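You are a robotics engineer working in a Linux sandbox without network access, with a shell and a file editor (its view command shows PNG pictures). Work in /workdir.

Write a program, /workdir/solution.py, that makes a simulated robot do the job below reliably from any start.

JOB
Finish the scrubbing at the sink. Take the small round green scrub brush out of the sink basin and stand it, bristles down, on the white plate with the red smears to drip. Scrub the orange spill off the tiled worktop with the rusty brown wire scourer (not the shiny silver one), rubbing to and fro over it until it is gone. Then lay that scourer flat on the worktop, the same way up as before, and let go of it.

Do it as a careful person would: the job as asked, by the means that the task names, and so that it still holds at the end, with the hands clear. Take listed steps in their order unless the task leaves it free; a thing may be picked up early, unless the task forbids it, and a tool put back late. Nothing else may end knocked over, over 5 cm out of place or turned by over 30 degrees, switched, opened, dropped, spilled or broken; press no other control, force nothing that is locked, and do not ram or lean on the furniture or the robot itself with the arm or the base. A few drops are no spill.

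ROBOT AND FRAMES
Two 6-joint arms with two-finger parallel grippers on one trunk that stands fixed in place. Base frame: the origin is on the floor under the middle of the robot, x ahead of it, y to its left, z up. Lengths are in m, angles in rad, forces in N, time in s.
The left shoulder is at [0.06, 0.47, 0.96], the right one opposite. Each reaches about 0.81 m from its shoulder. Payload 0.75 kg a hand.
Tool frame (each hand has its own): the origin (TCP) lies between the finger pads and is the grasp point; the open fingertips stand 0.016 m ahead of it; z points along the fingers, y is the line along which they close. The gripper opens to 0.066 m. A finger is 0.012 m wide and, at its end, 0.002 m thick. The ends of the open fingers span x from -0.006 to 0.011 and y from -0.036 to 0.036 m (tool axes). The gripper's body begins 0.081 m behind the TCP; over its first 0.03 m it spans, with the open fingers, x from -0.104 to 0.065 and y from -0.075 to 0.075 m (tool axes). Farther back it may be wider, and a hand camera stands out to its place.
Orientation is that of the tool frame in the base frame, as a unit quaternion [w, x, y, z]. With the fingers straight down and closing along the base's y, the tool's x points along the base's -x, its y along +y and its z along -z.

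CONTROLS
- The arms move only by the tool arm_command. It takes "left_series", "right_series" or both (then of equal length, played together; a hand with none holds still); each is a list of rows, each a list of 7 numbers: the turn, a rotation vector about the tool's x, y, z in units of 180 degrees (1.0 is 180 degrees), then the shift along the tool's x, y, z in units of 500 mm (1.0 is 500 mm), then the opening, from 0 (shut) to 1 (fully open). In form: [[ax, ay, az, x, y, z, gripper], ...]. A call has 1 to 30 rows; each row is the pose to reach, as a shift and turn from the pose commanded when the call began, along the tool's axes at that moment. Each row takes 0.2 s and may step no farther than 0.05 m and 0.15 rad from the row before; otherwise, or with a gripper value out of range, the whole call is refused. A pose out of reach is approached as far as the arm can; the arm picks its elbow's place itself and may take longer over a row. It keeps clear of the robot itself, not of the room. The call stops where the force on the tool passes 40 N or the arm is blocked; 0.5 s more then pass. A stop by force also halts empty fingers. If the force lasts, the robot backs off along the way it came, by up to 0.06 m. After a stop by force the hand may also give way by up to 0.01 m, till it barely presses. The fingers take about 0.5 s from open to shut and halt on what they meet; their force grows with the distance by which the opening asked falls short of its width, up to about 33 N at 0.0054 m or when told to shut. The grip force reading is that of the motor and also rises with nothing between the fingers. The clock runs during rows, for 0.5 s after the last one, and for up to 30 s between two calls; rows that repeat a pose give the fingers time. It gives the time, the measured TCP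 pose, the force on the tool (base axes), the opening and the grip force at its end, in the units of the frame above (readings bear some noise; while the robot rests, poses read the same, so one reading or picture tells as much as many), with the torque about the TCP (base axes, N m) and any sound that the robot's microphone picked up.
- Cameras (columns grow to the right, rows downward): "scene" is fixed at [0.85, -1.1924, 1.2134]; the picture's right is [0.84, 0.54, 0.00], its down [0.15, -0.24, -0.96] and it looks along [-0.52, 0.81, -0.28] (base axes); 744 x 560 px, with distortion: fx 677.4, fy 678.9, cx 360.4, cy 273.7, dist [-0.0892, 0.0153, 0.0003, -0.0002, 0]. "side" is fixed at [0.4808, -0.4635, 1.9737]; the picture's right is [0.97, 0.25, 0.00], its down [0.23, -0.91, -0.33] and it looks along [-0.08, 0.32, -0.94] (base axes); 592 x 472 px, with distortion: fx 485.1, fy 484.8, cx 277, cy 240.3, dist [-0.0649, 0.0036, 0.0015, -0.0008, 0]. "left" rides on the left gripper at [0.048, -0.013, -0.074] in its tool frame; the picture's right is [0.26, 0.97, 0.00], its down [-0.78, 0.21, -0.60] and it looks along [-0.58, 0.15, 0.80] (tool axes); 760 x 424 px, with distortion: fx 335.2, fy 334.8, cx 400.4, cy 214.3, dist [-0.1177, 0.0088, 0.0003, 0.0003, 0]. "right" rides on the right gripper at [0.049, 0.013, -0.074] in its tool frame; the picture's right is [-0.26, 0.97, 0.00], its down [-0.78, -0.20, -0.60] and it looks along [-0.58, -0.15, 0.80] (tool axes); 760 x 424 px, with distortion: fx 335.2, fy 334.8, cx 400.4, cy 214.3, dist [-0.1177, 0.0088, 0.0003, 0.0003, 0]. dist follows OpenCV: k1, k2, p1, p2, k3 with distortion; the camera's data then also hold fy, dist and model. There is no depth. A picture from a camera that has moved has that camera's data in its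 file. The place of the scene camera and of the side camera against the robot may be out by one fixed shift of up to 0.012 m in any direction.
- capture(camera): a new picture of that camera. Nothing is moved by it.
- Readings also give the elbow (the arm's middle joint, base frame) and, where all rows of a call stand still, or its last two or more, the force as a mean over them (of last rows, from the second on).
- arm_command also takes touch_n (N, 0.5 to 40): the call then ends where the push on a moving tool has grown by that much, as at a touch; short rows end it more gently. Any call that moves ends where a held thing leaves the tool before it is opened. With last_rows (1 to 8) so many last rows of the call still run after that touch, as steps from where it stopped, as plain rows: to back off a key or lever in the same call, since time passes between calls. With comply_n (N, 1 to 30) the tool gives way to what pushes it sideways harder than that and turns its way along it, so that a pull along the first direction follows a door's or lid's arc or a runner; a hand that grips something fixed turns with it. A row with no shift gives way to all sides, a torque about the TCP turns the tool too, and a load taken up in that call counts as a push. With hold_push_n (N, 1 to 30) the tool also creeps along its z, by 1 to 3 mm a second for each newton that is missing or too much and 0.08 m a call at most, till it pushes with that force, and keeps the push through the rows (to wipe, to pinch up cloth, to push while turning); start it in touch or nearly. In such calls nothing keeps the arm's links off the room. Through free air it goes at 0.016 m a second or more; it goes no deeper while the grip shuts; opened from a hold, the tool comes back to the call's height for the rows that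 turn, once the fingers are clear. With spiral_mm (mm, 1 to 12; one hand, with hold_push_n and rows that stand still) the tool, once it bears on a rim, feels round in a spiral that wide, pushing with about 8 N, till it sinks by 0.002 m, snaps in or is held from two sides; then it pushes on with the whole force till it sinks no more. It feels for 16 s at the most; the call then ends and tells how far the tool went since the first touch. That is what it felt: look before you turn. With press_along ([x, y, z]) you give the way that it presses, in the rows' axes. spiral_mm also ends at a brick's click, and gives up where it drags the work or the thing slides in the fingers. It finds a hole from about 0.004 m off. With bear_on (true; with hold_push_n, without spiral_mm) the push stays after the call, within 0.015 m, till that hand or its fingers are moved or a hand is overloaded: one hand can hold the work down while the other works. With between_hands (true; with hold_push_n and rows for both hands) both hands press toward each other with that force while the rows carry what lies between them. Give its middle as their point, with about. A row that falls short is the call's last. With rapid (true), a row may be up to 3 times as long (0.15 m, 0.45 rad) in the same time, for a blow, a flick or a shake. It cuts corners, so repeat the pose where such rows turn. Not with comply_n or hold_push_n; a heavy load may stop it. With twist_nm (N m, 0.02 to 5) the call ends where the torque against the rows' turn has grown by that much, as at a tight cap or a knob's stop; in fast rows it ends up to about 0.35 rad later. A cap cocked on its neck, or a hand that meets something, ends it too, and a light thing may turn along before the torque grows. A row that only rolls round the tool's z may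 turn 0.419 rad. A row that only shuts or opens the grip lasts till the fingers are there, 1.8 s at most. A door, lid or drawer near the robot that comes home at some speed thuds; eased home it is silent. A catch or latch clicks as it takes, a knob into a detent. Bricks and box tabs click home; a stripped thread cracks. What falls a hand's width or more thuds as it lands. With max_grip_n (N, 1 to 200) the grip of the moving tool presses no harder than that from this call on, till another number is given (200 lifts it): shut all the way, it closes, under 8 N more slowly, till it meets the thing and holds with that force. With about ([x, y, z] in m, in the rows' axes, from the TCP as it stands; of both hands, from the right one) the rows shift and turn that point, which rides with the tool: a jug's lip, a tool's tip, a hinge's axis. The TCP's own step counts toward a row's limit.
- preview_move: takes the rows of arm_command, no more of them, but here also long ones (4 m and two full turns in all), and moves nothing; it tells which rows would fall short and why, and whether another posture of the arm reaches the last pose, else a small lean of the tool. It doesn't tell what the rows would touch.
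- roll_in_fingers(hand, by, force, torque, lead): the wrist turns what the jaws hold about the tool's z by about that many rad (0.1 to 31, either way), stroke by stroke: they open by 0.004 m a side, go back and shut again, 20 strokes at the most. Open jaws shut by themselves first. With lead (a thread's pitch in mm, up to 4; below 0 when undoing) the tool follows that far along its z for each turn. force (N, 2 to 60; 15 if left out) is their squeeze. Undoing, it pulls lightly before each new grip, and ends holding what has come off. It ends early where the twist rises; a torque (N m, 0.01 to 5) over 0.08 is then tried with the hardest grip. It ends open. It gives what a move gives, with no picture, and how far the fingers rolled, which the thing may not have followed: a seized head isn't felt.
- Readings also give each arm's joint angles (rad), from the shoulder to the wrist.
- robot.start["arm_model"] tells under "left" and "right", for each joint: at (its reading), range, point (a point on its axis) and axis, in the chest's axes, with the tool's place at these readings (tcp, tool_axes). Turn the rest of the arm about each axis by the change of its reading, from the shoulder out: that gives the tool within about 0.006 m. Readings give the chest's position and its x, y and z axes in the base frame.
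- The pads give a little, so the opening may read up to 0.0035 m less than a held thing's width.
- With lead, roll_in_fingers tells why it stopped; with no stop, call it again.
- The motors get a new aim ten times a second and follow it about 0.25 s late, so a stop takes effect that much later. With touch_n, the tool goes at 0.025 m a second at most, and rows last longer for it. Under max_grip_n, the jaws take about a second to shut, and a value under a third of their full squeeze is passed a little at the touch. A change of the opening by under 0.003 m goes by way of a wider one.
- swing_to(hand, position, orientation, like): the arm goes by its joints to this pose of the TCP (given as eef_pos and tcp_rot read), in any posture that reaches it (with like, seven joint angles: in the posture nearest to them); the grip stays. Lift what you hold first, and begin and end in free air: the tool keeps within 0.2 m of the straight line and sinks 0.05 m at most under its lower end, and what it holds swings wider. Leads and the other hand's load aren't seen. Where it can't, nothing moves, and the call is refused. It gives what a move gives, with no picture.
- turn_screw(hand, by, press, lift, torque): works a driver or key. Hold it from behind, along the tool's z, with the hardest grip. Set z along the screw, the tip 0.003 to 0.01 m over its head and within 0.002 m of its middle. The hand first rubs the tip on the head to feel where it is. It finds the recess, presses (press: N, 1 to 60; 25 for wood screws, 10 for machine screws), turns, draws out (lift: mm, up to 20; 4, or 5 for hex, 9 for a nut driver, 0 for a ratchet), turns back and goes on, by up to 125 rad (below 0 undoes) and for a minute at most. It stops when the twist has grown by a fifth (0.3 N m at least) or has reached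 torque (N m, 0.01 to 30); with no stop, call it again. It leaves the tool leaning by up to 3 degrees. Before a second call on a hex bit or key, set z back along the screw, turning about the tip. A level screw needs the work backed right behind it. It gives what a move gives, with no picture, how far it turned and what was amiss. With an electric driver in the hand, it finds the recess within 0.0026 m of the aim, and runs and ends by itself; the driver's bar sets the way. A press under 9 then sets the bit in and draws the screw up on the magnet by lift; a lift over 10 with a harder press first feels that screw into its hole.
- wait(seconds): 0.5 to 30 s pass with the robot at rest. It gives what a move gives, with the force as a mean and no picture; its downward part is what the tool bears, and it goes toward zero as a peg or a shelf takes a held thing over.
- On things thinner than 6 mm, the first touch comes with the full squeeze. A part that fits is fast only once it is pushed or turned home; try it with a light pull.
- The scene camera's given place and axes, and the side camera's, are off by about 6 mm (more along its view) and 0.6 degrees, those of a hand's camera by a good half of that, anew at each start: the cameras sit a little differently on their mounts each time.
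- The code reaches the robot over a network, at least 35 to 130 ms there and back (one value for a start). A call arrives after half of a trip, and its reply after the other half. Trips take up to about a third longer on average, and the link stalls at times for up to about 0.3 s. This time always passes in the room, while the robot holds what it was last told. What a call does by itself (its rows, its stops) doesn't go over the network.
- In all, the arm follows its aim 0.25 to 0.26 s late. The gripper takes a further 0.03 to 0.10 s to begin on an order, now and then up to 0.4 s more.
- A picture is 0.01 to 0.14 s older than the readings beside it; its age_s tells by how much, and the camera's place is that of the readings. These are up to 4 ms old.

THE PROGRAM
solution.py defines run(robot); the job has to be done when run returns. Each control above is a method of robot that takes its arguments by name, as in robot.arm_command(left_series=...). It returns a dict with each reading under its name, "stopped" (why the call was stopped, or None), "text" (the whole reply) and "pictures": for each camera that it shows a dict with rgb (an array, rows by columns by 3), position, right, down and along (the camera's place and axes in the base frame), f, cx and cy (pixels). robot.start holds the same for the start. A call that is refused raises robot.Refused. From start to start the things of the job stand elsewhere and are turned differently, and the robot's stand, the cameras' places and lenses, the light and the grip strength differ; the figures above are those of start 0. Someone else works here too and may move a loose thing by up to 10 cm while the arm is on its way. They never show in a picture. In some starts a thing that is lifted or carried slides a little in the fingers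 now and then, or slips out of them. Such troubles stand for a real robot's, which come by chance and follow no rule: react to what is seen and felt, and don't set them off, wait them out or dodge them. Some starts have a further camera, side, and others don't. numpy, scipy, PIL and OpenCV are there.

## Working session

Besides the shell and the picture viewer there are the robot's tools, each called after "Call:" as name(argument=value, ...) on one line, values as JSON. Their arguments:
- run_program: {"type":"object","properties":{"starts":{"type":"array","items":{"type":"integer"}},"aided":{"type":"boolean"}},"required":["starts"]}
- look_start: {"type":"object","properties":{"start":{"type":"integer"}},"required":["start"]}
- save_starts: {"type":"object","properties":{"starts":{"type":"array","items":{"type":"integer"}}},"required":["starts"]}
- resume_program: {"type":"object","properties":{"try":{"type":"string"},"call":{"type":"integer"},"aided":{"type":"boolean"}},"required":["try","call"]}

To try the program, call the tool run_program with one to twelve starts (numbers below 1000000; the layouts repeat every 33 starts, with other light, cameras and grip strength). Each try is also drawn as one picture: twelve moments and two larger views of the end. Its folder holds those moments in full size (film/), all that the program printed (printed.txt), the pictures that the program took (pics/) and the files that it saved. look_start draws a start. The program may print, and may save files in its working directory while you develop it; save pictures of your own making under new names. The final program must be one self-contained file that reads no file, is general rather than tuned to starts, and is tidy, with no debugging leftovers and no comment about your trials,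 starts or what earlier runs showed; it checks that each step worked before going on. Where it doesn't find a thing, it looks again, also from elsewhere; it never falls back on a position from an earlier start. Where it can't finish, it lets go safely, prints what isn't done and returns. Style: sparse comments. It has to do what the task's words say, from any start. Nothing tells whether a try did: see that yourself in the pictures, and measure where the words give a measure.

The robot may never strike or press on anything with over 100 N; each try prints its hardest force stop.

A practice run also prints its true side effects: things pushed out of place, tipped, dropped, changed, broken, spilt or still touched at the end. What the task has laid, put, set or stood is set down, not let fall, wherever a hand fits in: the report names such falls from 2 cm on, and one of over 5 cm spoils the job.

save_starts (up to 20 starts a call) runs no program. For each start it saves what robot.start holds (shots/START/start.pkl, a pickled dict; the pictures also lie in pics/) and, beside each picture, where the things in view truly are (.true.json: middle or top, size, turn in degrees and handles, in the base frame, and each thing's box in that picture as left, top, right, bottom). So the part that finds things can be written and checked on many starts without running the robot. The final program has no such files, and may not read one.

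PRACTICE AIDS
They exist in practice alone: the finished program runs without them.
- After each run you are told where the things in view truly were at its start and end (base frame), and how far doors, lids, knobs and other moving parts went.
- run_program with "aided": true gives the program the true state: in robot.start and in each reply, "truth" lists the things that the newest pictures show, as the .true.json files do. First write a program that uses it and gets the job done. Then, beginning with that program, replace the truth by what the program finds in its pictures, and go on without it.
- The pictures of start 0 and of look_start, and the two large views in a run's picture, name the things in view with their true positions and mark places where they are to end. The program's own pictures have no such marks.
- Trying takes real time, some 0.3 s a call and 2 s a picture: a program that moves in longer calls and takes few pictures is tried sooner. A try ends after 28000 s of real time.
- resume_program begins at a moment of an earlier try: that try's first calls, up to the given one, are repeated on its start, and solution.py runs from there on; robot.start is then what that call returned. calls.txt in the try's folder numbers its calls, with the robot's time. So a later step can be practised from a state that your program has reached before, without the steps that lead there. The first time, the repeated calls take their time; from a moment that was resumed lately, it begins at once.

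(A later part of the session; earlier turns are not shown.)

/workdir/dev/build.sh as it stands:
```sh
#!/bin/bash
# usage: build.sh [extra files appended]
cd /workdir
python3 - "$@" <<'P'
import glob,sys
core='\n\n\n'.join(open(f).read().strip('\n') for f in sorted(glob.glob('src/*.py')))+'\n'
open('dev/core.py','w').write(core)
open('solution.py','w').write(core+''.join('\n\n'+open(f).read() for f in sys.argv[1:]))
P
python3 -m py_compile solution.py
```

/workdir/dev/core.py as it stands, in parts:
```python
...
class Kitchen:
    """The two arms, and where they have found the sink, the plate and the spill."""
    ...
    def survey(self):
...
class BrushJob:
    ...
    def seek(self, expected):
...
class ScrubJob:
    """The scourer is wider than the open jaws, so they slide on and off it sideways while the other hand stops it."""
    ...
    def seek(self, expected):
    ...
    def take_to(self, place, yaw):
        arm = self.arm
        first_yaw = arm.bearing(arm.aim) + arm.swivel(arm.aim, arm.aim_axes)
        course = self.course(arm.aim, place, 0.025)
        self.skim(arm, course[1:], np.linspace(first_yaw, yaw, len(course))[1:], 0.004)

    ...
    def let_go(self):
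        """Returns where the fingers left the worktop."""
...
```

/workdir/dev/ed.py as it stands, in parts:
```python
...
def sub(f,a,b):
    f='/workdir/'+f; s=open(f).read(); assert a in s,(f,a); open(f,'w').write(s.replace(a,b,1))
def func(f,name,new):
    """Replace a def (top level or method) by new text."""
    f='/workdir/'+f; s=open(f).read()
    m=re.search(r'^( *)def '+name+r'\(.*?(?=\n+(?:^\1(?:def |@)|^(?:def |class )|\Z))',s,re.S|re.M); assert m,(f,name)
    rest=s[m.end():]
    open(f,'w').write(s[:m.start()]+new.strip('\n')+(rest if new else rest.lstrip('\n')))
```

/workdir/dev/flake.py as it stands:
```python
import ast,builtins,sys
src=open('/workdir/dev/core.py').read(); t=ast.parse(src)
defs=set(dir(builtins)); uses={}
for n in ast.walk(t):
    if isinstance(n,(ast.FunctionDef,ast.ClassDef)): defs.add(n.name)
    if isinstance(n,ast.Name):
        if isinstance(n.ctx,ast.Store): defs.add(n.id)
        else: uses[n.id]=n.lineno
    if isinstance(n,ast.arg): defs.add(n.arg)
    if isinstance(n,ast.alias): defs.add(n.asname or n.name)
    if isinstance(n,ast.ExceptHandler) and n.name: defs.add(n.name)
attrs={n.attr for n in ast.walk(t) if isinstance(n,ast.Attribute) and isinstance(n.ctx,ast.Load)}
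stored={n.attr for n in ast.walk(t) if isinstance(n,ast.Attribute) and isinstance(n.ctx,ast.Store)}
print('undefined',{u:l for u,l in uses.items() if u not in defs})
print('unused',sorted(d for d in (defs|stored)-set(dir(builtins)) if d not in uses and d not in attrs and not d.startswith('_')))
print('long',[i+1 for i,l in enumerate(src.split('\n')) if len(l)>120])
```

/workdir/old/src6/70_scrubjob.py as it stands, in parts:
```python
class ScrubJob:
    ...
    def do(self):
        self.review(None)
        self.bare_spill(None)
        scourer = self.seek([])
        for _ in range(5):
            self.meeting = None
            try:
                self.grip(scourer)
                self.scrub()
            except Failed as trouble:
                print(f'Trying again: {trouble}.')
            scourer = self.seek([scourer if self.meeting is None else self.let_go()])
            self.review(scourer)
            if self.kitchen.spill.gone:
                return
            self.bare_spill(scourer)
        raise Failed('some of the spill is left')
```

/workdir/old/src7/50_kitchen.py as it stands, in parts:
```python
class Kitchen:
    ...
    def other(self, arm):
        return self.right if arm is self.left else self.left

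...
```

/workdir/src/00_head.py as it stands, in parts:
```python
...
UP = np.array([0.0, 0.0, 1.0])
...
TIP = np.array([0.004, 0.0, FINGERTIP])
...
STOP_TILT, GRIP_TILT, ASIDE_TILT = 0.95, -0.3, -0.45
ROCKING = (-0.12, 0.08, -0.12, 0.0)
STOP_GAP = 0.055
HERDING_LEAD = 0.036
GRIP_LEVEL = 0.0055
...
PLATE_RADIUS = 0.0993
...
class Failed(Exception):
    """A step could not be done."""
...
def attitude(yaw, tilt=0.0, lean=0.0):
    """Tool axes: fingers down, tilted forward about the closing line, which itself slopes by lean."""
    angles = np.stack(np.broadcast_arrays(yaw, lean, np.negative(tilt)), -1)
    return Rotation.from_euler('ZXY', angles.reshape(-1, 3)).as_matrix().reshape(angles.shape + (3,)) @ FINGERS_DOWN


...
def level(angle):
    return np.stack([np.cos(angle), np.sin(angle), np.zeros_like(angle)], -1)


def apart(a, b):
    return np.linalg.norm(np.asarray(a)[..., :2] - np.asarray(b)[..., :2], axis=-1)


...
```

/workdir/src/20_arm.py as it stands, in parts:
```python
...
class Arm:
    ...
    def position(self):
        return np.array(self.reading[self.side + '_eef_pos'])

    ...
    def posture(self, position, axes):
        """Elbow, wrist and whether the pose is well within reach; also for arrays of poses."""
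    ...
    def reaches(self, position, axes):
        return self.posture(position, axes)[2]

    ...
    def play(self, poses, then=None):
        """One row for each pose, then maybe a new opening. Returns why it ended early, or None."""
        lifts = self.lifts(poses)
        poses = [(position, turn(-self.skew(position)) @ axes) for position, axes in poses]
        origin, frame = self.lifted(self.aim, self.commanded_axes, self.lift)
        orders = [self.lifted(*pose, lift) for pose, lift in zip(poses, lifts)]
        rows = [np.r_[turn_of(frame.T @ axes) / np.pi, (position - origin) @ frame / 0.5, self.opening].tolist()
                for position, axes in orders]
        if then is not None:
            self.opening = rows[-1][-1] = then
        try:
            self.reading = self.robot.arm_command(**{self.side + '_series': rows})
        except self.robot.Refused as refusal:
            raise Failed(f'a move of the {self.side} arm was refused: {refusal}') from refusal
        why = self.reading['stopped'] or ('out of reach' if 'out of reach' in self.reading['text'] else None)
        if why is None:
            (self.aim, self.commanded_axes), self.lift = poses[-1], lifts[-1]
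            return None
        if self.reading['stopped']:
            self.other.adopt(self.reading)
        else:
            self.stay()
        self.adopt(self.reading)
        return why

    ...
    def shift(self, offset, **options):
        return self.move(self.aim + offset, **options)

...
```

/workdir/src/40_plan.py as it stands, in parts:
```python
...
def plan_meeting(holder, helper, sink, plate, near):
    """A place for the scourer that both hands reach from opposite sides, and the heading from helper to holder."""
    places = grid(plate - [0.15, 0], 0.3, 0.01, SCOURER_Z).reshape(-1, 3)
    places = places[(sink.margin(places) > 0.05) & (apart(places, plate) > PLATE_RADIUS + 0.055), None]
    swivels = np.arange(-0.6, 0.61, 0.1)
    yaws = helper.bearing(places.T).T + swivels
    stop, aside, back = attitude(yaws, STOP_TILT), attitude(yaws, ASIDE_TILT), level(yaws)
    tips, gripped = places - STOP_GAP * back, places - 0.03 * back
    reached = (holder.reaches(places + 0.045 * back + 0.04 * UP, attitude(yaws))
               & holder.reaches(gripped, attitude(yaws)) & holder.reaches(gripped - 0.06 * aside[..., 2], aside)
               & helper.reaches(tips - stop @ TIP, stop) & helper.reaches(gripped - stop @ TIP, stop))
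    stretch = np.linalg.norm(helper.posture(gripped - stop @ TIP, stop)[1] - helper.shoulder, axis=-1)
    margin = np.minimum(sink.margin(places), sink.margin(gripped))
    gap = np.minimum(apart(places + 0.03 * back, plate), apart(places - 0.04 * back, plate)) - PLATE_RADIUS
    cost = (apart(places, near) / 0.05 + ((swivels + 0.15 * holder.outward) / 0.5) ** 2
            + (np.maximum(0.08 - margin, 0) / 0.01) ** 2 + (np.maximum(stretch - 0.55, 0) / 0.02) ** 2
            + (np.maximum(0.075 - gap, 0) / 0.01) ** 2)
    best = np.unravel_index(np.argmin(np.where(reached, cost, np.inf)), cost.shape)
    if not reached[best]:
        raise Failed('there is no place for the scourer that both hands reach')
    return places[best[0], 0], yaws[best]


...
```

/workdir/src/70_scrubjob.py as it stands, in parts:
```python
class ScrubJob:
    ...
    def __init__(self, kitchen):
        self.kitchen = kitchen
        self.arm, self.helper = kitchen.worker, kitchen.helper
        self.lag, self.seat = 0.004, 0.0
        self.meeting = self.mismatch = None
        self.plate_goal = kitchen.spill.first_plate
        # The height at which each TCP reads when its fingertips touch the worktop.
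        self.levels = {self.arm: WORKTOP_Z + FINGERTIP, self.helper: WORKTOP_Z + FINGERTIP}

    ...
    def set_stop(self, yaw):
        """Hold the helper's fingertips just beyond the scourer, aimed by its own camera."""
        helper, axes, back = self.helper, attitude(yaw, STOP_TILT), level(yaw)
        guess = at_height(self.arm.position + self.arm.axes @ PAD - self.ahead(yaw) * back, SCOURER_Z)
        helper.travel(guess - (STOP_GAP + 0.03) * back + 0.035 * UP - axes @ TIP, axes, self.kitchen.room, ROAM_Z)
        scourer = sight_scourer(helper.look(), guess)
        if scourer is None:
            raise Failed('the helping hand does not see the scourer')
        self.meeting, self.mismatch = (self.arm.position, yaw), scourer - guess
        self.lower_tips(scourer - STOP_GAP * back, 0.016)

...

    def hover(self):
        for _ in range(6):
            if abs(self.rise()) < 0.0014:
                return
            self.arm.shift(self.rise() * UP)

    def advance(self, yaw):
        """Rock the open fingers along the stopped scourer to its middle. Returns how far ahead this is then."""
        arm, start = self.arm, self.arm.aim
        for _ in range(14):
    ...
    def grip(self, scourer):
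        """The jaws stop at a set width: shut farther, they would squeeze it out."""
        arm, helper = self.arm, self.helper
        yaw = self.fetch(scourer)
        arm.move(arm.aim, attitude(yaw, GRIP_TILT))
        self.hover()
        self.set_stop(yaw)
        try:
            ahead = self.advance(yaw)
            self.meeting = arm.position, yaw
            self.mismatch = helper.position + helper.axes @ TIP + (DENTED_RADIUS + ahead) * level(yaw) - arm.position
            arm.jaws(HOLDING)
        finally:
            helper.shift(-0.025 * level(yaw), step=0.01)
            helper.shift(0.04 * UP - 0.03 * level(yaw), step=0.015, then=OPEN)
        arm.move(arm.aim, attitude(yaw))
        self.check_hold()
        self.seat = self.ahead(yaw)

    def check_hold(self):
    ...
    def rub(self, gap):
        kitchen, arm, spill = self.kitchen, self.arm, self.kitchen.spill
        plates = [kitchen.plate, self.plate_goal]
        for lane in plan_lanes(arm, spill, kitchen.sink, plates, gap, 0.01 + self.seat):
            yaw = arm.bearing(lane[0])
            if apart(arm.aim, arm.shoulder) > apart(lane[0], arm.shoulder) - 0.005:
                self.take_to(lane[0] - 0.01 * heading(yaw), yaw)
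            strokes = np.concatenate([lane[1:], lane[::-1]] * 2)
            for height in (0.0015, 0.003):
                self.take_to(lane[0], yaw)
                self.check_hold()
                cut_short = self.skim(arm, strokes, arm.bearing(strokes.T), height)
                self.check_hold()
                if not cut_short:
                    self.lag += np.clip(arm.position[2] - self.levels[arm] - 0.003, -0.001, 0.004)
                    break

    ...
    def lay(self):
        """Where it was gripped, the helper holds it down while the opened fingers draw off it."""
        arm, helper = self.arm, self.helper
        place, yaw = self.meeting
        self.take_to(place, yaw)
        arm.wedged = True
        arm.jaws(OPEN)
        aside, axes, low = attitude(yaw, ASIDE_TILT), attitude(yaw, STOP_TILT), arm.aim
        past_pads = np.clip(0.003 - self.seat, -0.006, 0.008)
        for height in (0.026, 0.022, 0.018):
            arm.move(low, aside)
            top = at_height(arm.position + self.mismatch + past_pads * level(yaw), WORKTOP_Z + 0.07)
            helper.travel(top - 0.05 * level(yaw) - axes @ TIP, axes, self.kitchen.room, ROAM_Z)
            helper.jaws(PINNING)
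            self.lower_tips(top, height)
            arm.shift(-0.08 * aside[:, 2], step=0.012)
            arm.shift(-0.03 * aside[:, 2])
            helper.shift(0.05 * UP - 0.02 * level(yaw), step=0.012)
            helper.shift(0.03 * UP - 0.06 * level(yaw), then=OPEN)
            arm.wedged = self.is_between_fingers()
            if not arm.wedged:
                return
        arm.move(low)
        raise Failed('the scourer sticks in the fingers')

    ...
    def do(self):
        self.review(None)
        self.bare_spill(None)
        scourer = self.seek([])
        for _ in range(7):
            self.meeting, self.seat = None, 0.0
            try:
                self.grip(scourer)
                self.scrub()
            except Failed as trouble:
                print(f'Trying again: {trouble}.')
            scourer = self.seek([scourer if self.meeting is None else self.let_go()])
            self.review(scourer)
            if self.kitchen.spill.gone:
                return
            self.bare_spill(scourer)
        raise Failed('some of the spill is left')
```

```bash
cd /workdir; cat dev/ed.py; ls dev | tr '\n' ' '; grep -l plan_meeting dev/*.py; for r in runs/052_* runs/056_*; do echo $r $(grep -m1 "== seek_white" $r/log.txt) $(grep -B400 -m1 "plan_meeting" $r/log.txt | grep "== locate" | tail -1) $(grep -m1 ">> fetch" $r/log.txt)  $(grep -m1 "plan_meeting" $r/log.txt); done
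```

```text
import re
def sub(f,a,b):
    f='/workdir/'+f; s=open(f).read(); assert a in s,(f,a); open(f,'w').write(s.replace(a,b,1))
def func(f,name,new):
    """Replace a def (top level or method) by new text."""
    f='/workdir/'+f; s=open(f).read()
    m=re.search(r'^( *)def '+name+r'\(.*?(?=\n+(?:^\1(?:def |@)|^(?:def |class )|\Z))',s,re.S|re.M); assert m,(f,name)
    rest=s[m.end():]
    open(f,'w').write(s[:m.start()]+new.strip('\n')+(rest if new else rest.lstrip('\n')))
bs.py build.sh common.py core.py crop.py dbg.py e1.py e10.py e11.py e12.py e13.py e14.py e15.py e16.py e2.py e3.py e4.py e5.py e6.py e7.py e8.py e9.py ed.py ej.py fin.py flake.py fm_left.png fm_right.png grips.py helpers.py last.py lb.sh lg.sh lib0.py lo.sh lq.sh lr.sh ls.sh ly.py m1.jpg m2.jpg mont.py mosaic.py o1.py o2.py o3.py om.py p.py pn.py r1.py reach.py ref.png res.py setup.py shape.py ss.py t.py t2h.py tab.py tarm.py tb.py tb2.py tbr.py tbr2.py tbrush.py tcov.py tips.py tlag.py tnear.py tplan.py tr.py trel.py tres.py tri.py truecam.py ts.py tsc0.py tsc1.py tsp.py tsq.py tsq2.py twhite.py tz.py v.py ws.py dev/core.py
dev/dbg.py
dev/tplan.py
runs/052_start120 == seek_white ([0.3943, -0.2267], View) == locate ([0.5819, -0.0744], 0.4) >> fetch [0.2898, 0.0341, 0.9205] == plan_meeting ([0.3519, -0.0044, 0.9205], -0.8189)
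runs/052_start129 == seek_white ([0.3944, -0.2282], View) == locate ([0.583, -0.0745], 0.45) >> fetch [0.3101, 0.1517, 0.9205] == plan_meeting ([0.353, 0.0055, 0.9205], -0.8081)
runs/052_start130 == seek_white ([0.3913, -0.2217], View) == locate ([0.5768, -0.0578], 0.4667) >> fetch [0.3687, 0.0489, 0.9205] == plan_meeting ([0.3568, 0.0122, 0.9205], -0.6956)
runs/052_start131 == seek_white ([0.3892, -0.2281], View) == locate ([0.5813, -0.0781], 0.4667) >> fetch [0.3938, 0.1685, 0.9205] == plan_meeting ([0.3513, 0.0019, 0.9205], -0.7139)
runs/052_start132 == seek_white ([0.3899, -0.2264], View) == locate ([0.5837, -0.0659], 0.4333) >> fetch [0.4019, 0.101, 0.9205] == plan_meeting ([0.3537, -0.0059, 0.9205], -0.7175)
runs/052_start133 == seek_white ([0.394, -0.0309], View) == locate ([0.5638, 0.1162], 0.5333) >> fetch [0.4728, 0.3032, 0.9205] == plan_meeting ([0.3938, 0.1962, 0.9205], 1.006)
runs/052_start134 == seek_white ([0.3901, -0.2254], View) == locate ([0.5732, -0.066], 0.3167) >> fetch [0.3724, 0.2016, 0.9205] == plan_meeting ([0.3532, 0.004, 0.9205], -0.7092)
runs/052_start136 == seek_white ([0.3935, 0.0672], View) == locate ([0.5784, 0.2259], 0.5333) >> fetch [0.4268, 0.398, 0.9205] == plan_meeting ([0.3384, 0.2559, 0.9205], 1.005)
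runs/056_start120 == seek_white ([0.3948, -0.2282], View) == locate ([0.5837, -0.0725], 0.45) >> fetch [0.2887, 0.0324, 0.9205] == plan_meeting ([0.3537, -0.0525, 0.9205], -0.7586)
runs/056_start129 == seek_white ([0.3942, -0.228], View) == locate ([0.5838, -0.0667], 0.4667) >> fetch [0.3122, 0.152, 0.9205] == plan_meeting ([0.3638, -0.0267, 0.9205], -0.622)
runs/056_start132 == seek_white ([0.3897, -0.2276], View) == locate ([0.574, -0.0738], 0.4667) >> fetch [0.4005, 0.1018, 0.9205] == plan_meeting ([0.374, -0.0238, 0.9205], -0.6041)
runs/056_start135 == seek_white ([0.3871, -0.2223], View) == locate ([0.5832, -0.0699], 0.4333) >> fetch [0.4453, 0.1637, 0.9205] == plan_meeting ([0.3832, -0.0299, 0.9205], -0.5968)
runs/056_start137 == seek_white ([0.4365, 0.022], View)
runs/056_start138 == seek_white ([0.3875, -0.226], View)
runs/056_start139 == seek_white ([0.3891, -0.2248], View) == locate ([0.5785, -0.0681], 0.4667) >> fetch [0.438, 0.1245, 0.9205] == plan_meeting ([0.3785, -0.0281, 0.9205], -0.6019)
runs/056_start146 == seek_white ([0.3894, -0.026], View) == locate ([0.5691, 0.1126], 0.5833) >> fetch [0.3876, 0.2319, 0.9205] == plan_meeting ([0.3691, 0.2126, 0.9205], 1.046)
```

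```bash
cd /workdir; rm -rf old/src8; cp -r src old/src8; cd dev; cat > p.py <<'E'
from ed import *
f='src/70_scrubjob.py'
func(f,'rise','')
func(f,'hover','''
    def hover(self):
        """Bring the worker's fingertips to the height at which they grip."""
        for _ in range(6):
            rise = self.levels[self.arm] + GRIP_LEVEL - self.arm.position[2]
            if abs(rise) < 0.0018:
                return
            self.arm.shift(0.8 * rise * UP)
''')
func(f,'advance','''
    def feed(self, yaw):
        """Push the scourer in between the worker's open fingers. Returns how far ahead its middle is then."""
        helper, start, height = self.helper, self.helper.aim, self.helper.position[2]
        for _ in range(14):
            ahead = self.ahead(yaw)
            if ahead < -0.002 or apart(helper.aim, start) > 0.11:
                break
            step = np.clip(0.8 * ahead + 0.004, 0.003, 0.02)
            helper.shift(step * level(yaw) + np.clip(height - helper.position[2], -0.004, 0.004) * UP, step=0.005)
        if not -0.019 < ahead < 0.008:
            raise Failed('the scourer did not come between the fingers')
        return ahead
''')
sub(f,'''            ahead = self.advance(yaw)
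            self.meeting = arm.position, yaw
''','''            ahead = self.feed(yaw)
''')
sub(f,'''        self.seat = self.ahead(yaw)
''','''        self.lead = 0.007 + ahead
''')
sub(f,"self.lag, self.seat = 0.004, 0.0","self.lag, self.lead = 0.004, 0.0")
sub(f,"gap, 0.01 + self.seat)","gap, self.lead)")
sub(f,"        past_pads = np.clip(0.003 - self.seat, -0.006, 0.008)\n","")
sub(f,"past_pads * level(yaw)","0.007 * level(yaw)")
sub(f,"self.meeting, self.seat = None, 0.0","self.meeting = None")
sub(f,"self.meeting, self.mismatch = (self.arm.position, yaw), scourer - guess","self.meeting, self.mismatch = (guess, yaw), scourer - guess")
sub('src/20_arm.py',"self.reading = self.robot.arm_command(","self.reading = self.other.reading = self.robot.arm_command(")
f='src/40_plan.py'
sub(f,'''    tips, gripped = places - STOP_GAP * back, places - 0.03 * back
    reached = (holder.reaches(places + 0.045 * back + 0.04 * UP, attitude(yaws))
               & holder.reaches(gripped, attitude(yaws)) & holder.reaches(gripped - 0.06 * aside[..., 2], aside)
               & helper.reaches(tips - stop @ TIP, stop) & helper.reaches(gripped - stop @ TIP, stop))
    stretch = np.linalg.norm(helper.posture(gripped - stop @ TIP, stop)[1] - helper.shoulder, axis=-1)
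    margin = np.minimum(sink.margin(places), sink.margin(gripped))
    gap = np.minimum(apart(places + 0.03 * back, plate), apart(places - 0.04 * back, plate)) - PLATE_RADIUS
''','''    first, last = (places + along * back - stop @ TIP for along in (-STOP_GAP, 0.015))
    gripped = places + 0.045 * back
    reached = (holder.reaches(gripped + 0.04 * UP, attitude(yaws))
               & holder.reaches(places, attitude(yaws)) & holder.reaches(places - 0.06 * aside[..., 2], aside)
               & helper.reaches(first, stop) & helper.reaches(last, stop))
    stretch = np.linalg.norm(helper.posture(last, stop)[1] - helper.shoulder, axis=-1)
    margin = np.minimum(sink.margin(places), sink.margin(gripped))
    gap = np.minimum(apart(gripped, plate), apart(places - 0.04 * back, plate)) - PLATE_RADIUS
''')
sub('src/00_head.py',"ROCKING = (-0.12, 0.08, -0.12, 0.0)\n","")
E
python3 p.py; cd ..; dev/build.sh; cat dev/tplan.py | head -40; grep -n "def hover" -B4 -A3 src/70_scrubjob.py
```

```text
from common import *
from core import *
import time
class R: pass
for s in range(33):
    d,T=load(s); r=R(); r.start=d
    k=Kitchen(r); P=np.array(T['side plate']['centre'][:2]); S=np.array(T['worn rusty scourer']['centre'])
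    sink=Sink(P+[-0.16,-0.145]); w=k.nearer(P-[0,0.02]); h=k.other(w)
    t=time.time()
    try: place,yaw=plan_meeting(w,h,sink,P,S)
    except Failed as e: print(s,P,e); continue
    t=time.time()-t
    inl=unit(S-place)@level(yaw); wr=w.reaches(S+0.04*level(yaw)+0.04*UP,attitude(yaw))
    extra=''
    if not(apart(S,place)<0.025 or (inl>0.75 and wr)):
        try:
            a,y,b=plan_push((w,h),S,place,0.035,[P]); extra=f'{a.side} yaw {np.degrees(y):.0f} back {np.degrees(np.arctan2(b[1],b[0])):.0f} course {np.degrees(np.arctan2(*(S-place)[1::-1])):.0f}'
        except Failed as e: extra=str(e)
    print(s,P,w.side[0],S[:2],place[:2].round(3),round(np.degrees(yaw)),'d%.2f'%apart(S,place),'%.2f'%inl,wr,extra,'%.1fs'%t)
144-            raise Failed('the helping hand does not see the scourer')
145-        self.meeting, self.mismatch = (guess, yaw), scourer - guess
146-        self.lower_tips(scourer - STOP_GAP * back, 0.016)
147-
148:    def hover(self):
149-        """Bring the worker's fingertips to the height at which they grip."""
150-        for _ in range(6):
151-            rise = self.levels[self.arm] + GRIP_LEVEL - self.arm.position[2]
```

```bash
cd /workdir/dev; sed -i 's/h=k.other(w)/h=w.other; P=P+[0.028,0.005]/; s/inl>0.75/inl>0.85/' tplan.py; python3 tplan.py | sed 's/0\././g'
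```

```text
0 [ .578 -.075] r [.404 .105] [ .368 -.025] -41 d.13 -.43 False left yaw 75 back 75 course 75 .1s
1 [.578 .125] l [.476 .303] [.388 .145] 56 d.18 1.00 True  .1s
2 [ .578 -.075] r [.373 .2  ] [.348 .015] -40 d.19 -.54 False left yaw 82 back 82 course 82 .1s
3 [ .578 -.075] r [.45  .159] [.338 .015] -41 d.18 -.06 False left yaw 52 back 52 course 52 .1s
4 [.578 .225] l [.429 .398] [.398 .165] 68 d.24 .97 True  .1s
5 [.628 .175] l [.404 .294] [.378 .195] 64 d.10 .98 True  .1s
6 [ .578 -.075] r [.397 .172] [.358 .005] -40 d.17 -.45 False left yaw 77 back 77 course 77 .1s
7 [ .578 -.075] r [.437 .12 ] [.358 .005] -46 d.14 -.20 False left yaw 56 back 56 course 56 .1s
8 [.578 .125] l [.325 .275] [.328 .175] 62 d.10 .87 True  .1s
9 [.578 .125] l [.382 .295] [.338 .175] 61 d.13 .99 True  .1s
10 [.578 .175] l [.447 .414] [.328 .195] 68 d.25 .99 True  .1s
11 [ .578 -.075] r [.355 .196] [.328 .025] -42 d.17 -.54 False left yaw 81 back 81 course 81 .1s
12 [.578 .125] l [.456 .373] [.368 .165] 53 d.23 .97 True  .1s
13 [ .578 -.075] r [.368 .042] [.338 .005] -36 d.05 .05 False left yaw 51 back 51 course 51 .1s
14 [.578 .125] l [.391 .235] [.358 .165] 53 d.08 .98 True  .1s
15 [.628 .175] l [.613 .335] [.378 .195] 59 d.27 .88 False left yaw 48 back 48 course 31 .1s
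16 [.578 .175] l [.342 .336] [.328 .195] 68 d.14 .96 True  .1s
17 [.578 .125] l [.43  .368] [.338 .175] 55 d.21 .99 True  .1s
18 [ .578 -.075] r [.486 .126] [.358 .005] -40 d.18 .11 False left yaw 43 back 43 course 43 .1s
19 [ .578 -.075] r [.3  .12] [.328 .025] -42 d.10 -.85 False left yaw 84 back 84 course 106 .1s
20 [.578 .125] l [.314 .232] [.328 .185] 62 d.05 .71 True left yaw 101 back 101 course 107 .1s
21 [ .578 -.075] r [.29  .026] [.328 .015] -48 d.04 -.85 True right yaw 164 back 164 course 164 .1s
22 [.578 .125] l [.449 .326] [.358 .165] 53 d.18 .99 True  .1s
23 [.628 .175] l [.376 .285] [.378 .195] 64 d.09 .89 True  .1s
24 [.578 .125] l [.342 .352] [.328 .185] 62 d.17 .92 True  .1s
25 [.578 .175] l [.367 .304] [.328 .195] 62 d.12 .99 True  .1s
26 [.578 .225] l [.294 .34 ] [.398 .165] 73 d.20 .68 True left yaw 104 back 104 course 121 .1s
27 [.578 .225] l [.329 .352] [.398 .165] 68 d.20 .74 True left yaw 99 back 99 course 110 .1s
28 [ .578 -.075] r [.443 .161] [.338 .035] -40 d.16 -.01 False left yaw 50 back 50 course 50 .1s
29 [ .578 -.075] r [.392 .146] [.328 .025] -42 d.14 -.24 False left yaw 62 back 62 course 62 .1s
30 [ .578 -.075] r [.312 .146] [.328 .025] -42 d.12 -.76 False left yaw 86 back 86 course 98 .1s
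31 [ .578 -.075] r [.371 .042] [.348 .015] -40 d.04 -.00 False left yaw 50 back 50 course 50 .1s
32 [ .578 -.075] r [.393 .157] [.328 .015] -42 d.16 -.30 False left yaw 65 back 65 course 65 .1s
```

```bash
cd /workdir; cat > dev/e17.py <<'E'
def _run(robot):
    global GRIP_TILT
    k = Kitchen(robot); k.survey(); job = ScrubJob(k)
    scourer = job.seek([]); out = []
    rng = np.random.default_rng(int(scourer[0] * 1e6))
    for GRIP_TILT in np.concatenate([rng.permutation([-0.3, -0.15, 0.0]) for _ in range(2)]):
        job.meeting, job.lead = None, 0.0
        try:
            job.grip(scourer); arm = job.arm
            res = 'lead %.0f F%.0f' % (job.lead * 1e3, arm.squeeze)
            job.take_to(arm.position, job.meeting[1])
            job.ahead(job.meeting[1])
        except Failed as e:
            res = 'FAIL ' + str(e)[-28:]
        out.append(' '.join([str(GRIP_TILT), '()' if job.meeting is not None else '', res]))
        open('cases.txt', 'w').write('\n'.join(out) + '\n')
        scourer = job.seek([scourer if job.meeting is None else job.let_go()])
E
dev/build.sh dev/dbg.py dev/e17.py; python3 dev/flake.py; python3 -c "import solution"
```

```text
undefined {}
unused []
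long []
```

Call:
run_program(starts=[136,125,109,114,133,131,129,134,130,132], aided=true)

```text
start 136: the program ran to its end; ended at 472 s after 359 calls; force stops 0; side effects: none; picture: runs/071_start136/film.png
truly, at the start (base frame, m): palm scrub brush middle [0.526, -0.195, 0.723], turned -39.0 degrees; side plate middle [0.55, 0.22, 0.913], turned -90.0 degrees; worn rusty scourer middle [0.429, 0.398, 0.92], turned -95.0 degrees; dish brush middle [0.685, 0.375, 0.923], turned -86.0 degrees; cereal bowl middle [0.6, 0.6, 0.937], turned -90.0 degrees; top drawer middle [0.552, 0.42, 0.767], slid to 0.0 (shut 0.0, open 0.64)
truly, at the end (base frame, m): palm scrub brush middle [0.526, -0.195, 0.723], turned -39.0 degrees; side plate middle [0.55, 0.22, 0.913], turned -90.0 degrees; worn rusty scourer middle [0.308, 0.189, 0.921]
truly, parts that move: top drawer slides from 0 (shut) to 640 (open) mm: 0 at the start, 0 to 0 on the way, 0 at the end; cream cleanser flip lid turns from 0 (shut) to 150 (open) degrees: -0 at the start, -0 to -0 on the way, -0 at the end; second drawer slides from 0 (shut) to 640 (open) mm: 0 at the start, 0 to 0 on the way, 0 at the end
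real 1358 s; failures: []

start 125: the program ran to its end; ended at 405 s after 336 calls; force stops 0; side effects: none; picture: runs/071_start125/film.png
truly, at the start (base frame, m): palm scrub brush middle [0.553, -0.177, 0.723], turned 10.0 degrees; side plate middle [0.55, 0.22, 0.913], turned -90.0 degrees; worn rusty scourer middle [0.294, 0.34, 0.92], turned 63.0 degrees; tiled worktop top [0.62, 0.87, 0.903], turned -90.0 degrees; dish brush middle [0.685, 0.375, 0.923], turned -86.0 degrees; top drawer middle [0.552, 0.42, 0.767], slid to 0.0 (shut 0.0, open 0.64); cereal bowl middle [0.6, 0.6, 0.937], turned -90.0 degrees
truly, at the end (base frame, m): palm scrub brush middle [0.553, -0.177, 0.723], turned 10.0 degrees; side plate middle [0.55, 0.22, 0.913], turned -90.0 degrees; worn rusty scourer middle [0.297, 0.175, 0.92]; tiled worktop top [0.62, 0.87, 0.903], turned -90.0 degrees; cereal bowl middle [0.6, 0.6, 0.937], turned -90.0 degrees; dish brush middle [0.685, 0.375, 0.923], turned -86.0 degrees; mug middle [0.785, 0.43, 0.95], turned -120.0 degrees; tumbler middle [0.76, 0.56, 0.949], turned -90.0 degrees; top drawer middle [0.552, 0.42, 0.767], slid to 0.0 (shut 0.0, open 0.64); steel scourer middle [0.78, 0.27, 0.92], turned -90.0 degrees; spray bottle trigger middle [0.908, 0.414, 1.128], turned to -0.0 degrees (shut 0.0, open 20.0); dish soap cap middle [0.905, 0.51, 1.084], turned -85.0 degrees; spray bottle middle [0.895, 0.38, 1.038], turned -110.0 degrees; dish soap bottle middle [0.905, 0.51, 0.996], turned -85.0 degrees; cream cleanser flip lid middle [0.89, 0.25, 1.113], turned to -0.0 degrees (shut 0.0, open 150.0); fork middle [0.745, 0.75, 0.914], turned -88.0 degrees
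truly, parts that move: top drawer slides from 0 (shut) to 640 (open) mm: 0 at the start, 0 to 0 on the way, 0 at the end; cream cleanser flip lid turns from 0 (shut) to 150 (open) degrees: -0 at the start, -0 to -0 on the way, -0 at the end; spray bottle trigger turns from 0 (shut) to 20 (open) degrees: -0 at the start, -0 to -0 on the way, -0 at the end; second drawer slides from 0 (shut) to 640 (open) mm: 0 at the start, 0 to 0 on the way, 0 at the end

real 1183 s; failures: ['the rusty scourer was not found', 'the scourer did not come between the fingers', 'the scourer is no longer where it was']

start 109: the program ran to its end; ended at 461 s after 363 calls; force stops 0; side effects: none; picture: runs/071_start109/film.png
truly, at the start (base frame, m): palm scrub brush middle [0.538, -0.183, 0.723], turned -173.0 degrees; side plate middle [0.55, 0.17, 0.913], turned -90.0 degrees; worn rusty scourer middle [0.447, 0.414, 0.92], turned 7.0 degrees
truly, at the end (base frame, m): palm scrub brush middle [0.538, -0.183, 0.723], turned -173.0 degrees; side plate middle [0.55, 0.17, 0.913], turned -90.0 degrees; worn rusty scourer middle [0.305, 0.153, 0.92]
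truly, parts that move: top drawer slides from 0 (shut) to 640 (open) mm: 0 at the start, 0 to 0 on the way, 0 at the end; cream cleanser flip lid turns from 0 (shut) to 150 (open) degrees: -0 at the start, -0 to -0 on the way, -0 at the end; second drawer slides from 0 (shut) to 640 (open) mm: 0 at the start, 0 to 0 on the way, 0 at the end
real 1420 s; failures: []

start 114: the program ran to its end; ended at 495 s after 400 calls; force stops 0; side effects: none; picture: runs/071_start114/film.png
truly, at the start (base frame, m): palm scrub brush middle [0.598, -0.141, 0.723], turned 63.0 degrees; side plate middle [0.6, 0.17, 0.913], turned -90.0 degrees; worn rusty scourer middle [0.613, 0.335, 0.92], turned -151.0 degrees; tiled worktop top [0.67, 0.82, 0.903], turned -90.0 degrees; top drawer middle [0.602, 0.37, 0.767], slid to 0.0 (shut 0.0, open 0.64)
truly, at the end (base frame, m): palm scrub brush middle [0.598, -0.141, 0.723], turned 63.0 degrees; side plate middle [0.6, 0.17, 0.913], turned -90.0 degrees; worn rusty scourer middle [0.372, 0.202, 0.92]; tiled worktop top [0.67, 0.82, 0.903], turned -90.0 degrees
truly, parts that move: top drawer slides from 0 (shut) to 640 (open) mm: 0 at the start, 0 to 0 on the way, 0 at the end; cream cleanser flip lid turns from 0 (shut) to 150 (open) degrees: -0 at the start, -0 to -0 on the way, -0 at the end; spray bottle trigger turns from 0 (shut) to 20 (open) degrees: -0 at the start, -0 to -0 on the way, -0 at the end; second drawer slides from 0 (shut) to 640 (open) mm: 0 at the start, 0 to 0 on the way, 0 at the end
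real 1521 s; failures: ['the scourer is not in the fingers']

start 133: the program ran to its end; ended at 447 s after 368 calls; force stops 0; side effects: none; picture: runs/071_start133/film.png
truly, at the start (base frame, m): palm scrub brush middle [0.659, -0.24, 0.723], turned 67.0 degrees; side plate middle [0.55, 0.12, 0.913], turned -90.0 degrees; worn rusty scourer middle [0.476, 0.303, 0.92], turned 50.0 degrees; dish brush middle [0.685, 0.275, 0.923], turned -86.0 degrees; top drawer middle [0.552, 0.32, 0.767], slid to 0.0 (shut 0.0, open 0.64); cereal bowl middle [0.6, 0.5, 0.937], turned -90.0 degrees; dish rack middle [0.68, -0.975, 0.966], turned 0.0 degrees
truly, at the end (base frame, m): palm scrub brush middle [0.659, -0.24, 0.723], turned 67.0 degrees; side plate middle [0.55, 0.12, 0.913], turned -90.0 degrees; worn rusty scourer middle [0.314, 0.111, 0.921]
truly, parts that move: top drawer slides from 0 (shut) to 640 (open) mm: 0 at the start, 0 to 0 on the way, 0 at the end; cream cleanser flip lid turns from 0 (shut) to 150 (open) degrees: -0 at the start, -0 to -0 on the way, -0 at the end; second drawer slides from 0 (shut) to 640 (open) mm: 0 at the start, 0 to 0 on the way, 0 at the end
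real 1420 s; failures: []

start 131: the program ran to its end; ended at 487 s after 411 calls; force stops 0; side effects: none; picture: runs/071_start131/film.png
truly, at the start (base frame, m): palm scrub brush middle [0.649, -0.415, 0.723], turned 32.0 degrees; side plate middle [0.55, -0.08, 0.913], turned -90.0 degrees; worn rusty scourer middle [0.393, 0.157, 0.92], turned 139.0 degrees; tiled worktop top [0.62, 0.57, 0.903], turned -90.0 degrees; top drawer middle [0.552, 0.12, 0.767], slid to 0.0 (shut 0.0, open 0.64); cereal bowl middle [0.6, 0.3, 0.937], turned -90.0 degrees; dish brush middle [0.685, 0.075, 0.923], turned -86.0 degrees
truly, at the end (base frame, m): palm scrub brush middle [0.649, -0.415, 0.723], turned 32.0 degrees; side plate middle [0.55, -0.08, 0.913], turned -90.0 degrees; worn rusty scourer middle [0.319, 0.032, 0.921]; tiled worktop top [0.62, 0.57, 0.903], turned -90.0 degrees
truly, parts that move: top drawer slides from 0 (shut) to 640 (open) mm: 0 at the start, 0 to 0 on the way, 0 at the end; cream cleanser flip lid turns from 0 (shut) to 150 (open) degrees: -0 at the start, -0 to -0 on the way, -0 at the end; second drawer slides from 0 (shut) to 640 (open) mm: 0 at the start, 0 to 0 on the way, 0 at the end
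real 1424 s; failures: []

start 129: the program ran to its end; ended at 510 s after 460 calls; force stops 0; side effects: none; picture: runs/071_start129/film.png
truly, at the start (base frame, m): palm scrub brush middle [0.577, -0.385, 0.723], turned -24.0 degrees; side plate middle [0.55, -0.08, 0.913], turned -90.0 degrees; worn rusty scourer middle [0.312, 0.146, 0.92], turned 134.0 degrees; tiled worktop top [0.62, 0.57, 0.903], turned -90.0 degrees; top drawer middle [0.552, 0.12, 0.767], slid to 0.0 (shut 0.0, open 0.64); cereal bowl middle [0.6, 0.3, 0.937], turned -90.0 degrees; dish brush middle [0.685, 0.075, 0.923], turned -86.0 degrees
truly, at the end (base frame, m): palm scrub brush middle [0.577, -0.385, 0.723], turned -24.0 degrees; side plate middle [0.55, -0.08, 0.913], turned -90.0 degrees; worn rusty scourer middle [0.319, 0.027, 0.92]; tiled worktop top [0.62, 0.57, 0.903], turned -90.0 degrees
truly, parts that move: top drawer slides from 0 (shut) to 640 (open) mm: 0 at the start, 0 to 0 on the way, 0 at the end; cream cleanser flip lid turns from 0 (shut) to 150 (open) degrees: -0 at the start, -0 to -0 on the way, -0 at the end; second drawer slides from 0 (shut) to 640 (open) mm: 0 at the start, 0 to 0 on the way, 0 at the end
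real 1621 s; failures: []

start 134: the program ran to its end; ended at 496 s after 411 calls; force stops 1, the hardest at 40 N; side effects: none; picture: runs/071_start134/film.png
truly, at the start (base frame, m): palm scrub brush middle [0.7, -0.432, 0.723], turned 153.0 degrees; side plate middle [0.55, -0.08, 0.913], turned -90.0 degrees; worn rusty scourer middle [0.373, 0.2, 0.92], turned -106.0 degrees; tiled worktop top [0.62, 0.57, 0.903], turned -90.0 degrees; cereal bowl middle [0.6, 0.3, 0.937], turned -90.0 degrees; top drawer middle [0.552, 0.12, 0.767], slid to 0.0 (shut 0.0, open 0.64); dish brush middle [0.685, 0.075, 0.923], turned -86.0 degrees
truly, at the end (base frame, m): palm scrub brush middle [0.7, -0.432, 0.723], turned 153.0 degrees; side plate middle [0.55, -0.08, 0.913], turned -90.0 degrees; worn rusty scourer middle [0.299, 0.037, 0.92]; tiled worktop top [0.62, 0.57, 0.903], turned -90.0 degrees
truly, parts that move: top drawer slides from 0 (shut) to 640 (open) mm: 0 at the start, 0 to 0 on the way, 0 at the end; cream cleanser flip lid turns from 0 (shut) to 150 (open) degrees: -0 at the start, -0 to -0 on the way, -0 at the end; second drawer slides from 0 (shut) to 640 (open) mm: 0 at the start, 0 to 0 on the way, 0 at the end
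real 1482 s; failures: []

start 130: the program ran to its end; ended at 490 s after 421 calls; force stops 0; side effects: none; picture: runs/071_start130/film.png
truly, at the start (base frame, m): palm scrub brush middle [0.671, -0.392, 0.723], turned -51.0 degrees; side plate middle [0.55, -0.08, 0.913], turned -90.0 degrees; worn rusty scourer middle [0.371, 0.042, 0.92], turned -73.0 degrees; tiled worktop top [0.62, 0.57, 0.903], turned -90.0 degrees; cereal bowl middle [0.6, 0.3, 0.937], turned -90.0 degrees; top drawer middle [0.552, 0.12, 0.767], slid to 0.0 (shut 0.0, open 0.64); dish brush middle [0.685, 0.075, 0.923], turned -86.0 degrees
truly, at the end (base frame, m): palm scrub brush middle [0.671, -0.392, 0.723], turned -51.0 degrees; side plate middle [0.55, -0.08, 0.913], turned -90.0 degrees; worn rusty scourer middle [0.323, 0.032, 0.92]; tiled worktop top [0.62, 0.57, 0.903], turned -90.0 degrees; cereal bowl middle [0.6, 0.3, 0.937], turned -90.0 degrees
truly, parts that move: top drawer slides from 0 (shut) to 640 (open) mm: 0 at the start, 0 to 0 on the way, 0 at the end; cream cleanser flip lid turns from 0 (shut) to 150 (open) degrees: -0 at the start, -0 to -0 on the way, -0 at the end; second drawer slides from 0 (shut) to 640 (open) mm: 0 at the start, 0 to 0 on the way, 0 at the end
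real 1514 s; failures: []

start 132: the program ran to its end; ended at 519 s after 416 calls; force stops 0; side effects: none; picture: runs/071_start132/film.png
truly, at the start (base frame, m): palm scrub brush middle [0.68, -0.418, 0.723], turned -172.0 degrees; side plate middle [0.55, -0.08, 0.913], turned -90.0 degrees; worn rusty scourer middle [0.404, 0.105, 0.92], turned -20.0 degrees; tiled worktop top [0.62, 0.57, 0.903], turned -90.0 degrees; cereal bowl middle [0.6, 0.3, 0.937], turned -90.0 degrees; top drawer middle [0.552, 0.12, 0.767], slid to 0.0 (shut 0.0, open 0.64); dish brush middle [0.685, 0.075, 0.923], turned -86.0 degrees
truly, at the end (base frame, m): palm scrub brush middle [0.68, -0.418, 0.723], turned -172.0 degrees; side plate middle [0.55, -0.08, 0.913], turned -90.0 degrees; worn rusty scourer middle [0.312, 0.019, 0.921]; tiled worktop top [0.62, 0.57, 0.903], turned -90.0 degrees
truly, parts that move: top drawer slides from 0 (shut) to 640 (open) mm: 0 at the start, 0 to 0 on the way, 0 at the end; cream cleanser flip lid turns from 0 (shut) to 150 (open) degrees: -0 at the start, -0 to -0 on the way, -0 at the end; second drawer slides from 0 (shut) to 640 (open) mm: 0 at the start, 0 to 0 on the way, 0 at the end
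real 1512 s; failures: []
```

```bash
cd /workdir/dev; paste <(python3 ts.py 071) <(python3 tz.py 071 | cut -d' ' -f4-) | sed 's/-0 /0 /g; s/071://'; grep FAIL ../runs/071*/cases.txt
```

```text
109 l -0.3 meas -4 -6 true -3 2 dz -5 -3 -2	Sz 0 2 2 2 2 | z 0 0 0 0 -1 | lat 3 3 4 3 2
109 l 0.0 meas -3 0 true -2 6 dz -4 -2 -1	Sz 0 2 2 2 2 | z 0 0 0 0 0 | lat 4 3 3 2 2
109 l -0.15 meas -3 -13 true -1 2 dz -5 -3 -1	Sz 0 2 2 2 2 2 | z 0 0 0 0 0 -1 | lat 5 5 4 3 2 1
109 l 0.0 meas -3 1 true 1 7 dz -4 -1 1	Sz 0 0 2 2 2 4 | z 0 0 0 0 0 0 | lat 3 3 1 3 2 2
109 l -0.15 meas -3 -4 true -2 1 dz -3 -2 -2	Sz 0 2 0 0 0 | z 0 0 0 0 -1 | lat 4 3 3 3 3
109 l -0.3 meas -7 -12 true -7 0 dz -4 -2 0	Sz 2 2 2 2 2 | z 0 0 0 0 -1 | lat 1 2 2 1 -0
114 l -0.15 meas -6 -6 true -7 1 dz -4 0 -1	Sz 0 0 2 4 4 | z 0 0 0 0 2 | lat 5 5 4 4 3
114 l -0.3 meas -3 -4 true -5 4 dz -4 -1 -1	Sz 0 2 2 2 2 0 | z 0 0 0 0 0 -2 | lat 8 8 6 4 5 5
114 l 0.0 meas -3 4 true -3 7 dz -4 0 -7	Sz 0 2 2 4 2 | z 0 0 0 0 4 | lat 4 4 3 1 1
114 l 0.0 meas -8 -7 true -9 -4 dz -5 -3 -4	Sz 0 0 2 2 2 0 | z 0 0 0 0 0 1 | lat 5 4 1 0 0 0
114 l -0.15 meas -2 -2 true -1 6 dz -4 -1 -1	Sz 0 2 2 4 | z 0 0 0 1 | lat 7 7 6 3
114 l -0.3 meas 3 -4 true -3 -8 dz -6 -2 -2	Sz 0 0 2 4 4 | z 0 0 0 0 0 | lat 8 7 6 4 4
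125 l -0.15 meas 1 -21 true -1 -18 dz -4 -1 -0	Sz 0 2 2 2 4 | z 0 0 0 0 0 | lat 1 3 2 -1 -1
125 l 0.0 meas -2 0 true 0 5 dz -4 -1 -3	Sz 0 2 2 2 2 | z 0 0 0 0 1 | lat 1 1 2 -1 -2
125 l -0.15 meas -4 -2 true -6 1 dz -4 -1 -3	Sz 0 2 2 2 2 2 0 | z 0 0 0 0 0 0 -1 | lat 4 4 1 -1 -1 -1 -2
125 l 0.0 meas -3 -2 true 0 3 dz -3 0 -1	Sz 0 2 2 2 2 | z 0 0 0 0 1 | lat 2 3 1 0 -1
129 r -0.3 meas -5 -10 true -8 -5 dz -3 -1 -14	Sz 0 0 2 2 2 0 | z 0 0 0 0 0 11 | lat -3 -4 -3 -1 0 1
129 r -0.15 meas -4 -6 true -6 -2 dz -5 -4 -13	Sz 0 0 0 0 0 0 | z 0 0 0 0 0 8 | lat -3 -4 -2 -2 -1 -1
129 r 0.0 meas 6 8 true 5 11 dz -5 -6 1	Sz 0 0 0 0 0 0 -2 -2 -2 -2 -2 -2 -2 0 | z 0 0 0 0 0 0 0 0 0 0 0 0 0 -5 | lat -4 -4 -3 -1 -2 -1 -1 -2 -2 -2 -2 -2 -2 -2
129 r 0.0 meas 3 3 true 5 9 dz -6 -5 -3	Sz 0 0 2 0 0 0 0 0 0 0 0 0 0 0 | z 0 0 0 0 0 0 0 0 0 0 0 0 0 -3 | lat -4 -4 -5 -4 -3 -3 -3 -4 -4 -3 -4 -4 -4 -4
129 r -0.15 meas -7 -9 true -10 -5 dz -4 -1 -10	Sz 0 0 2 2 2 -2 | z 0 0 0 0 0 5 | lat 0 0 -1 0 1 1
129 r -0.3 meas -3 -9 true -5 -3 dz -3 -1 -10	Sz 0 0 2 2 0 | z 0 0 0 0 7 | lat -5 -5 -5 -5 -3
130 r 0.0 meas 4 7 true 4 12 dz -4 -3 1	Sz 0 0 2 2 0 0 0 0 0 0 0 0 0 0 | z 0 0 0 0 0 0 0 0 0 0 0 0 0 -4 | lat 1 1 2 1 0 1 0 0 0 0 0 0 0 -0
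130 r -0.15 meas -3 -3 true -5 1 dz -2 -1 -1	Sz 0 0 0 2 -2 | z 0 0 0 0 -4 | lat 1 1 1 1 1
130 r -0.3 meas -6 -10 true -8 -5 dz -5 -3 -7	Sz 0 0 2 2 2 2 -2 | z 0 0 0 0 0 0 0 | lat 1 1 0 0 0 0 -1
130 r -0.15 meas -2 -1 true -4 2 dz -3 -1 -12	Sz 0 0 0 2 2 0 | z 0 0 0 0 0 10 | lat -2 -2 -1 0 1 0
130 r 0.0 meas -2 1 true -2 4 dz -7 -5 -2	Sz 0 0 2 2 2 0 | z 0 0 0 0 0 -3 | lat -4 -4 -2 -2 -3 -3
130 r -0.3 meas -5 -30 true -13 -14 dz -4 -2 -8	Sz 0 0 2 2 0 2 4 | z 0 0 0 0 0 0 8 | lat -3 -2 -3 -4 -2 -3 -0
131 r -0.3 meas -4 -13 true -4 6 dz -5 -3 -3	Sz 0 0 2 2 2 6 | z 0 0 0 0 0 3 | lat 3 3 2 1 0 -1
131 r -0.15 meas -3 1 true -10 6 dz -6 -4 -9	Sz 0 0 2 2 2 2 2 2 0 | z 0 0 0 0 0 0 0 0 3 | lat 1 1 0 -2 -3 -3 -2 -3 -3
131 r 0.0 meas -7 -2 true -4 1 dz -6 -5 -5	Sz 0 0 2 2 -2 | z 0 0 0 0 -4 | lat -2 -2 -2 -3 -0
131 r -0.15 meas -17 -25 true -15 -10 dz -7 -5 -7	Sz 0 0 2 2 2 2 4 | z 0 0 0 0 0 0 4 | lat 0 0 0 -1 0 1 -0
131 r 0.0 meas -7 0 true -8 2 dz -7 -5 -3	Sz 0 0 2 2 2 2 2 2 | z 0 0 0 0 0 0 0 -1 | lat -1 -1 -2 -1 -2 -2 -2 3
131 r -0.3 meas -6 -15 true -4 3 dz -5 -3 -4	Sz 0 0 2 2 4 | z 0 0 0 0 2 | lat -1 -1 -2 -2 -1
132 r -0.15 meas -4 -2 true -11 2 dz -3 -2 -0	Sz 0 2 0 0 0 2 -2 | z 0 0 0 0 0 0 -4 | lat -1 -1 -1 -1 0 0 0
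132 r 0.0 meas -7 -4 true -12 -2 dz -3 -2 -0	Sz 0 0 0 2 0 | z 0 0 0 0 -3 | lat -3 -4 -4 -2 -2
132 r -0.3 meas -3 -4 true -7 4 dz -3 -3 1	Sz 0 0 0 0 2 | z 0 0 0 0 -2 | lat -3 -4 -4 -4 -4
132 r -0.15 meas -4 -3 true -8 1 dz -5 -5 -2	Sz 0 0 0 0 -2 | z 0 0 0 0 -5 | lat -3 -4 -4 -4 -3
132 r -0.3 meas -5 -7 true -9 0 dz -5 -5 -3	Sz 0 0 0 0 0 | z 0 0 0 0 -2 | lat -2 -2 -2 -1 1
132 r 0.0 meas -5 -2 true -6 0 dz -4 -3 -5	Sz 0 0 0 2 2 | z 0 0 0 0 2 | lat -1 -1 -1 1 1
133 l -0.15 meas -2 0 true -3 5 dz -4 -2 -6	Sz 0 0 2 2 0 | z 0 0 0 0 2 | lat -3 -3 -1 -3 -3
133 l 0.0 meas -2 -2 true 3 5 dz -5 -4 -3	Sz 0 0 2 2 | z 0 0 0 0 | lat 1 1 2 2
133 l -0.3 meas -4 -6 true -3 5 dz -4 -2 -1	Sz 0 2 4 2 2 | z 0 0 0 0 -1 | lat -2 -1 -2 -1 -1
133 l -0.15 meas -3 -4 true -1 4 dz -5 -3 -3	Sz 0 2 2 2 2 | z 0 0 0 0 0 | lat 3 3 4 2 2
133 l -0.3 meas -7 -13 true -10 -5 dz -4 -2 -1	Sz 0 2 2 2 4 | z 0 0 0 0 1 | lat 1 1 0 -1 0
133 l 0.0 meas -2 1 true -2 5 dz -5 -4 -4	Sz 0 0 2 2 2 2 | z 0 0 0 0 0 1 | lat 2 2 1 1 0 -1
134 r 0.0 meas -2 2 true -2 7 dz -2 0 2	Sz 0 2 2 2 0 | z 0 0 0 0 -4 | lat 1 0 -1 -1 -0
134 r -0.15 meas -13 -30 true -23 -13 dz -3 2 3	Sz 0 2 2 2 2 4 4 2 | z 0 0 0 0 0 0 0 -3 | lat 0 0 -1 -1 -1 -1 0 -3
134 r -0.3 meas -3 -5 true -5 1 dz -2 -2 -3	Sz 0 2 2 0 0 0 | z 0 0 0 0 0 1 | lat 1 0 0 2 3 3
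134 r -0.3 meas -3 -4 true -7 1 dz -3 -2 -9	Sz 0 0 0 0 0 0 | z 0 0 0 0 0 6 | lat -4 -4 -3 -3 -3 -3
134 r 0.0 meas -4 1 true -3 4 dz -3 -1 3	Sz 0 2 2 2 2 2 2 | z 0 0 0 0 0 0 -4 | lat -5 -5 -4 -4 -3 -3 -3
134 r -0.15 meas -4 1 true -10 3 dz -4 -2 -7	Sz 0 0 2 2 2 2 2 0 | z 0 0 0 0 0 0 0 4 | lat -4 -4 -4 -3 -2 -1 -1 -1
136 l -0.15 meas -4 -3 true -2 6 dz -3 -1 1	Sz 0 2 2 2 2 | z 0 0 0 0 -1 | lat 6 6 5 4 4
136 l -0.3 meas -5 -4 true -3 4 dz -3 -1 -1	Sz 0 2 2 2 2 | z 0 0 0 0 -1 | lat 4 3 2 1 1
136 l 0.0 meas -3 0 true 0 4 dz -3 -2 -3	Sz 0 2 2 2 2 | z 0 0 0 0 1 | lat 2 2 2 1 2
136 l 0.0 meas -6 -3 true -5 2 dz -2 -1 -0	Sz 0 0 2 2 2 | z 0 0 0 0 0 | lat 1 1 1 1 2
136 l -0.3 meas -3 -9 true -2 3 dz -4 -3 -2	Sz 0 2 2 2 0 | z 0 0 0 0 -2 | lat 4 4 3 2 2
136 l -0.15 meas -5 -5 true -3 1 dz -3 -2 -1	Sz 0 0 2 2 2 | z 0 0 0 0 0 | lat 5 4 4 3 3
../runs/071_start114/cases.txt:-0.3 () FAIL courer is not in the fingers
../runs/071_start125/cases.txt:-0.3  FAIL er is no longer where it was
../runs/071_start125/cases.txt:-0.15 () FAIL not come between the fingers
../runs/071_start125/cases.txt:-0.3  FAIL er is no longer where it was
```

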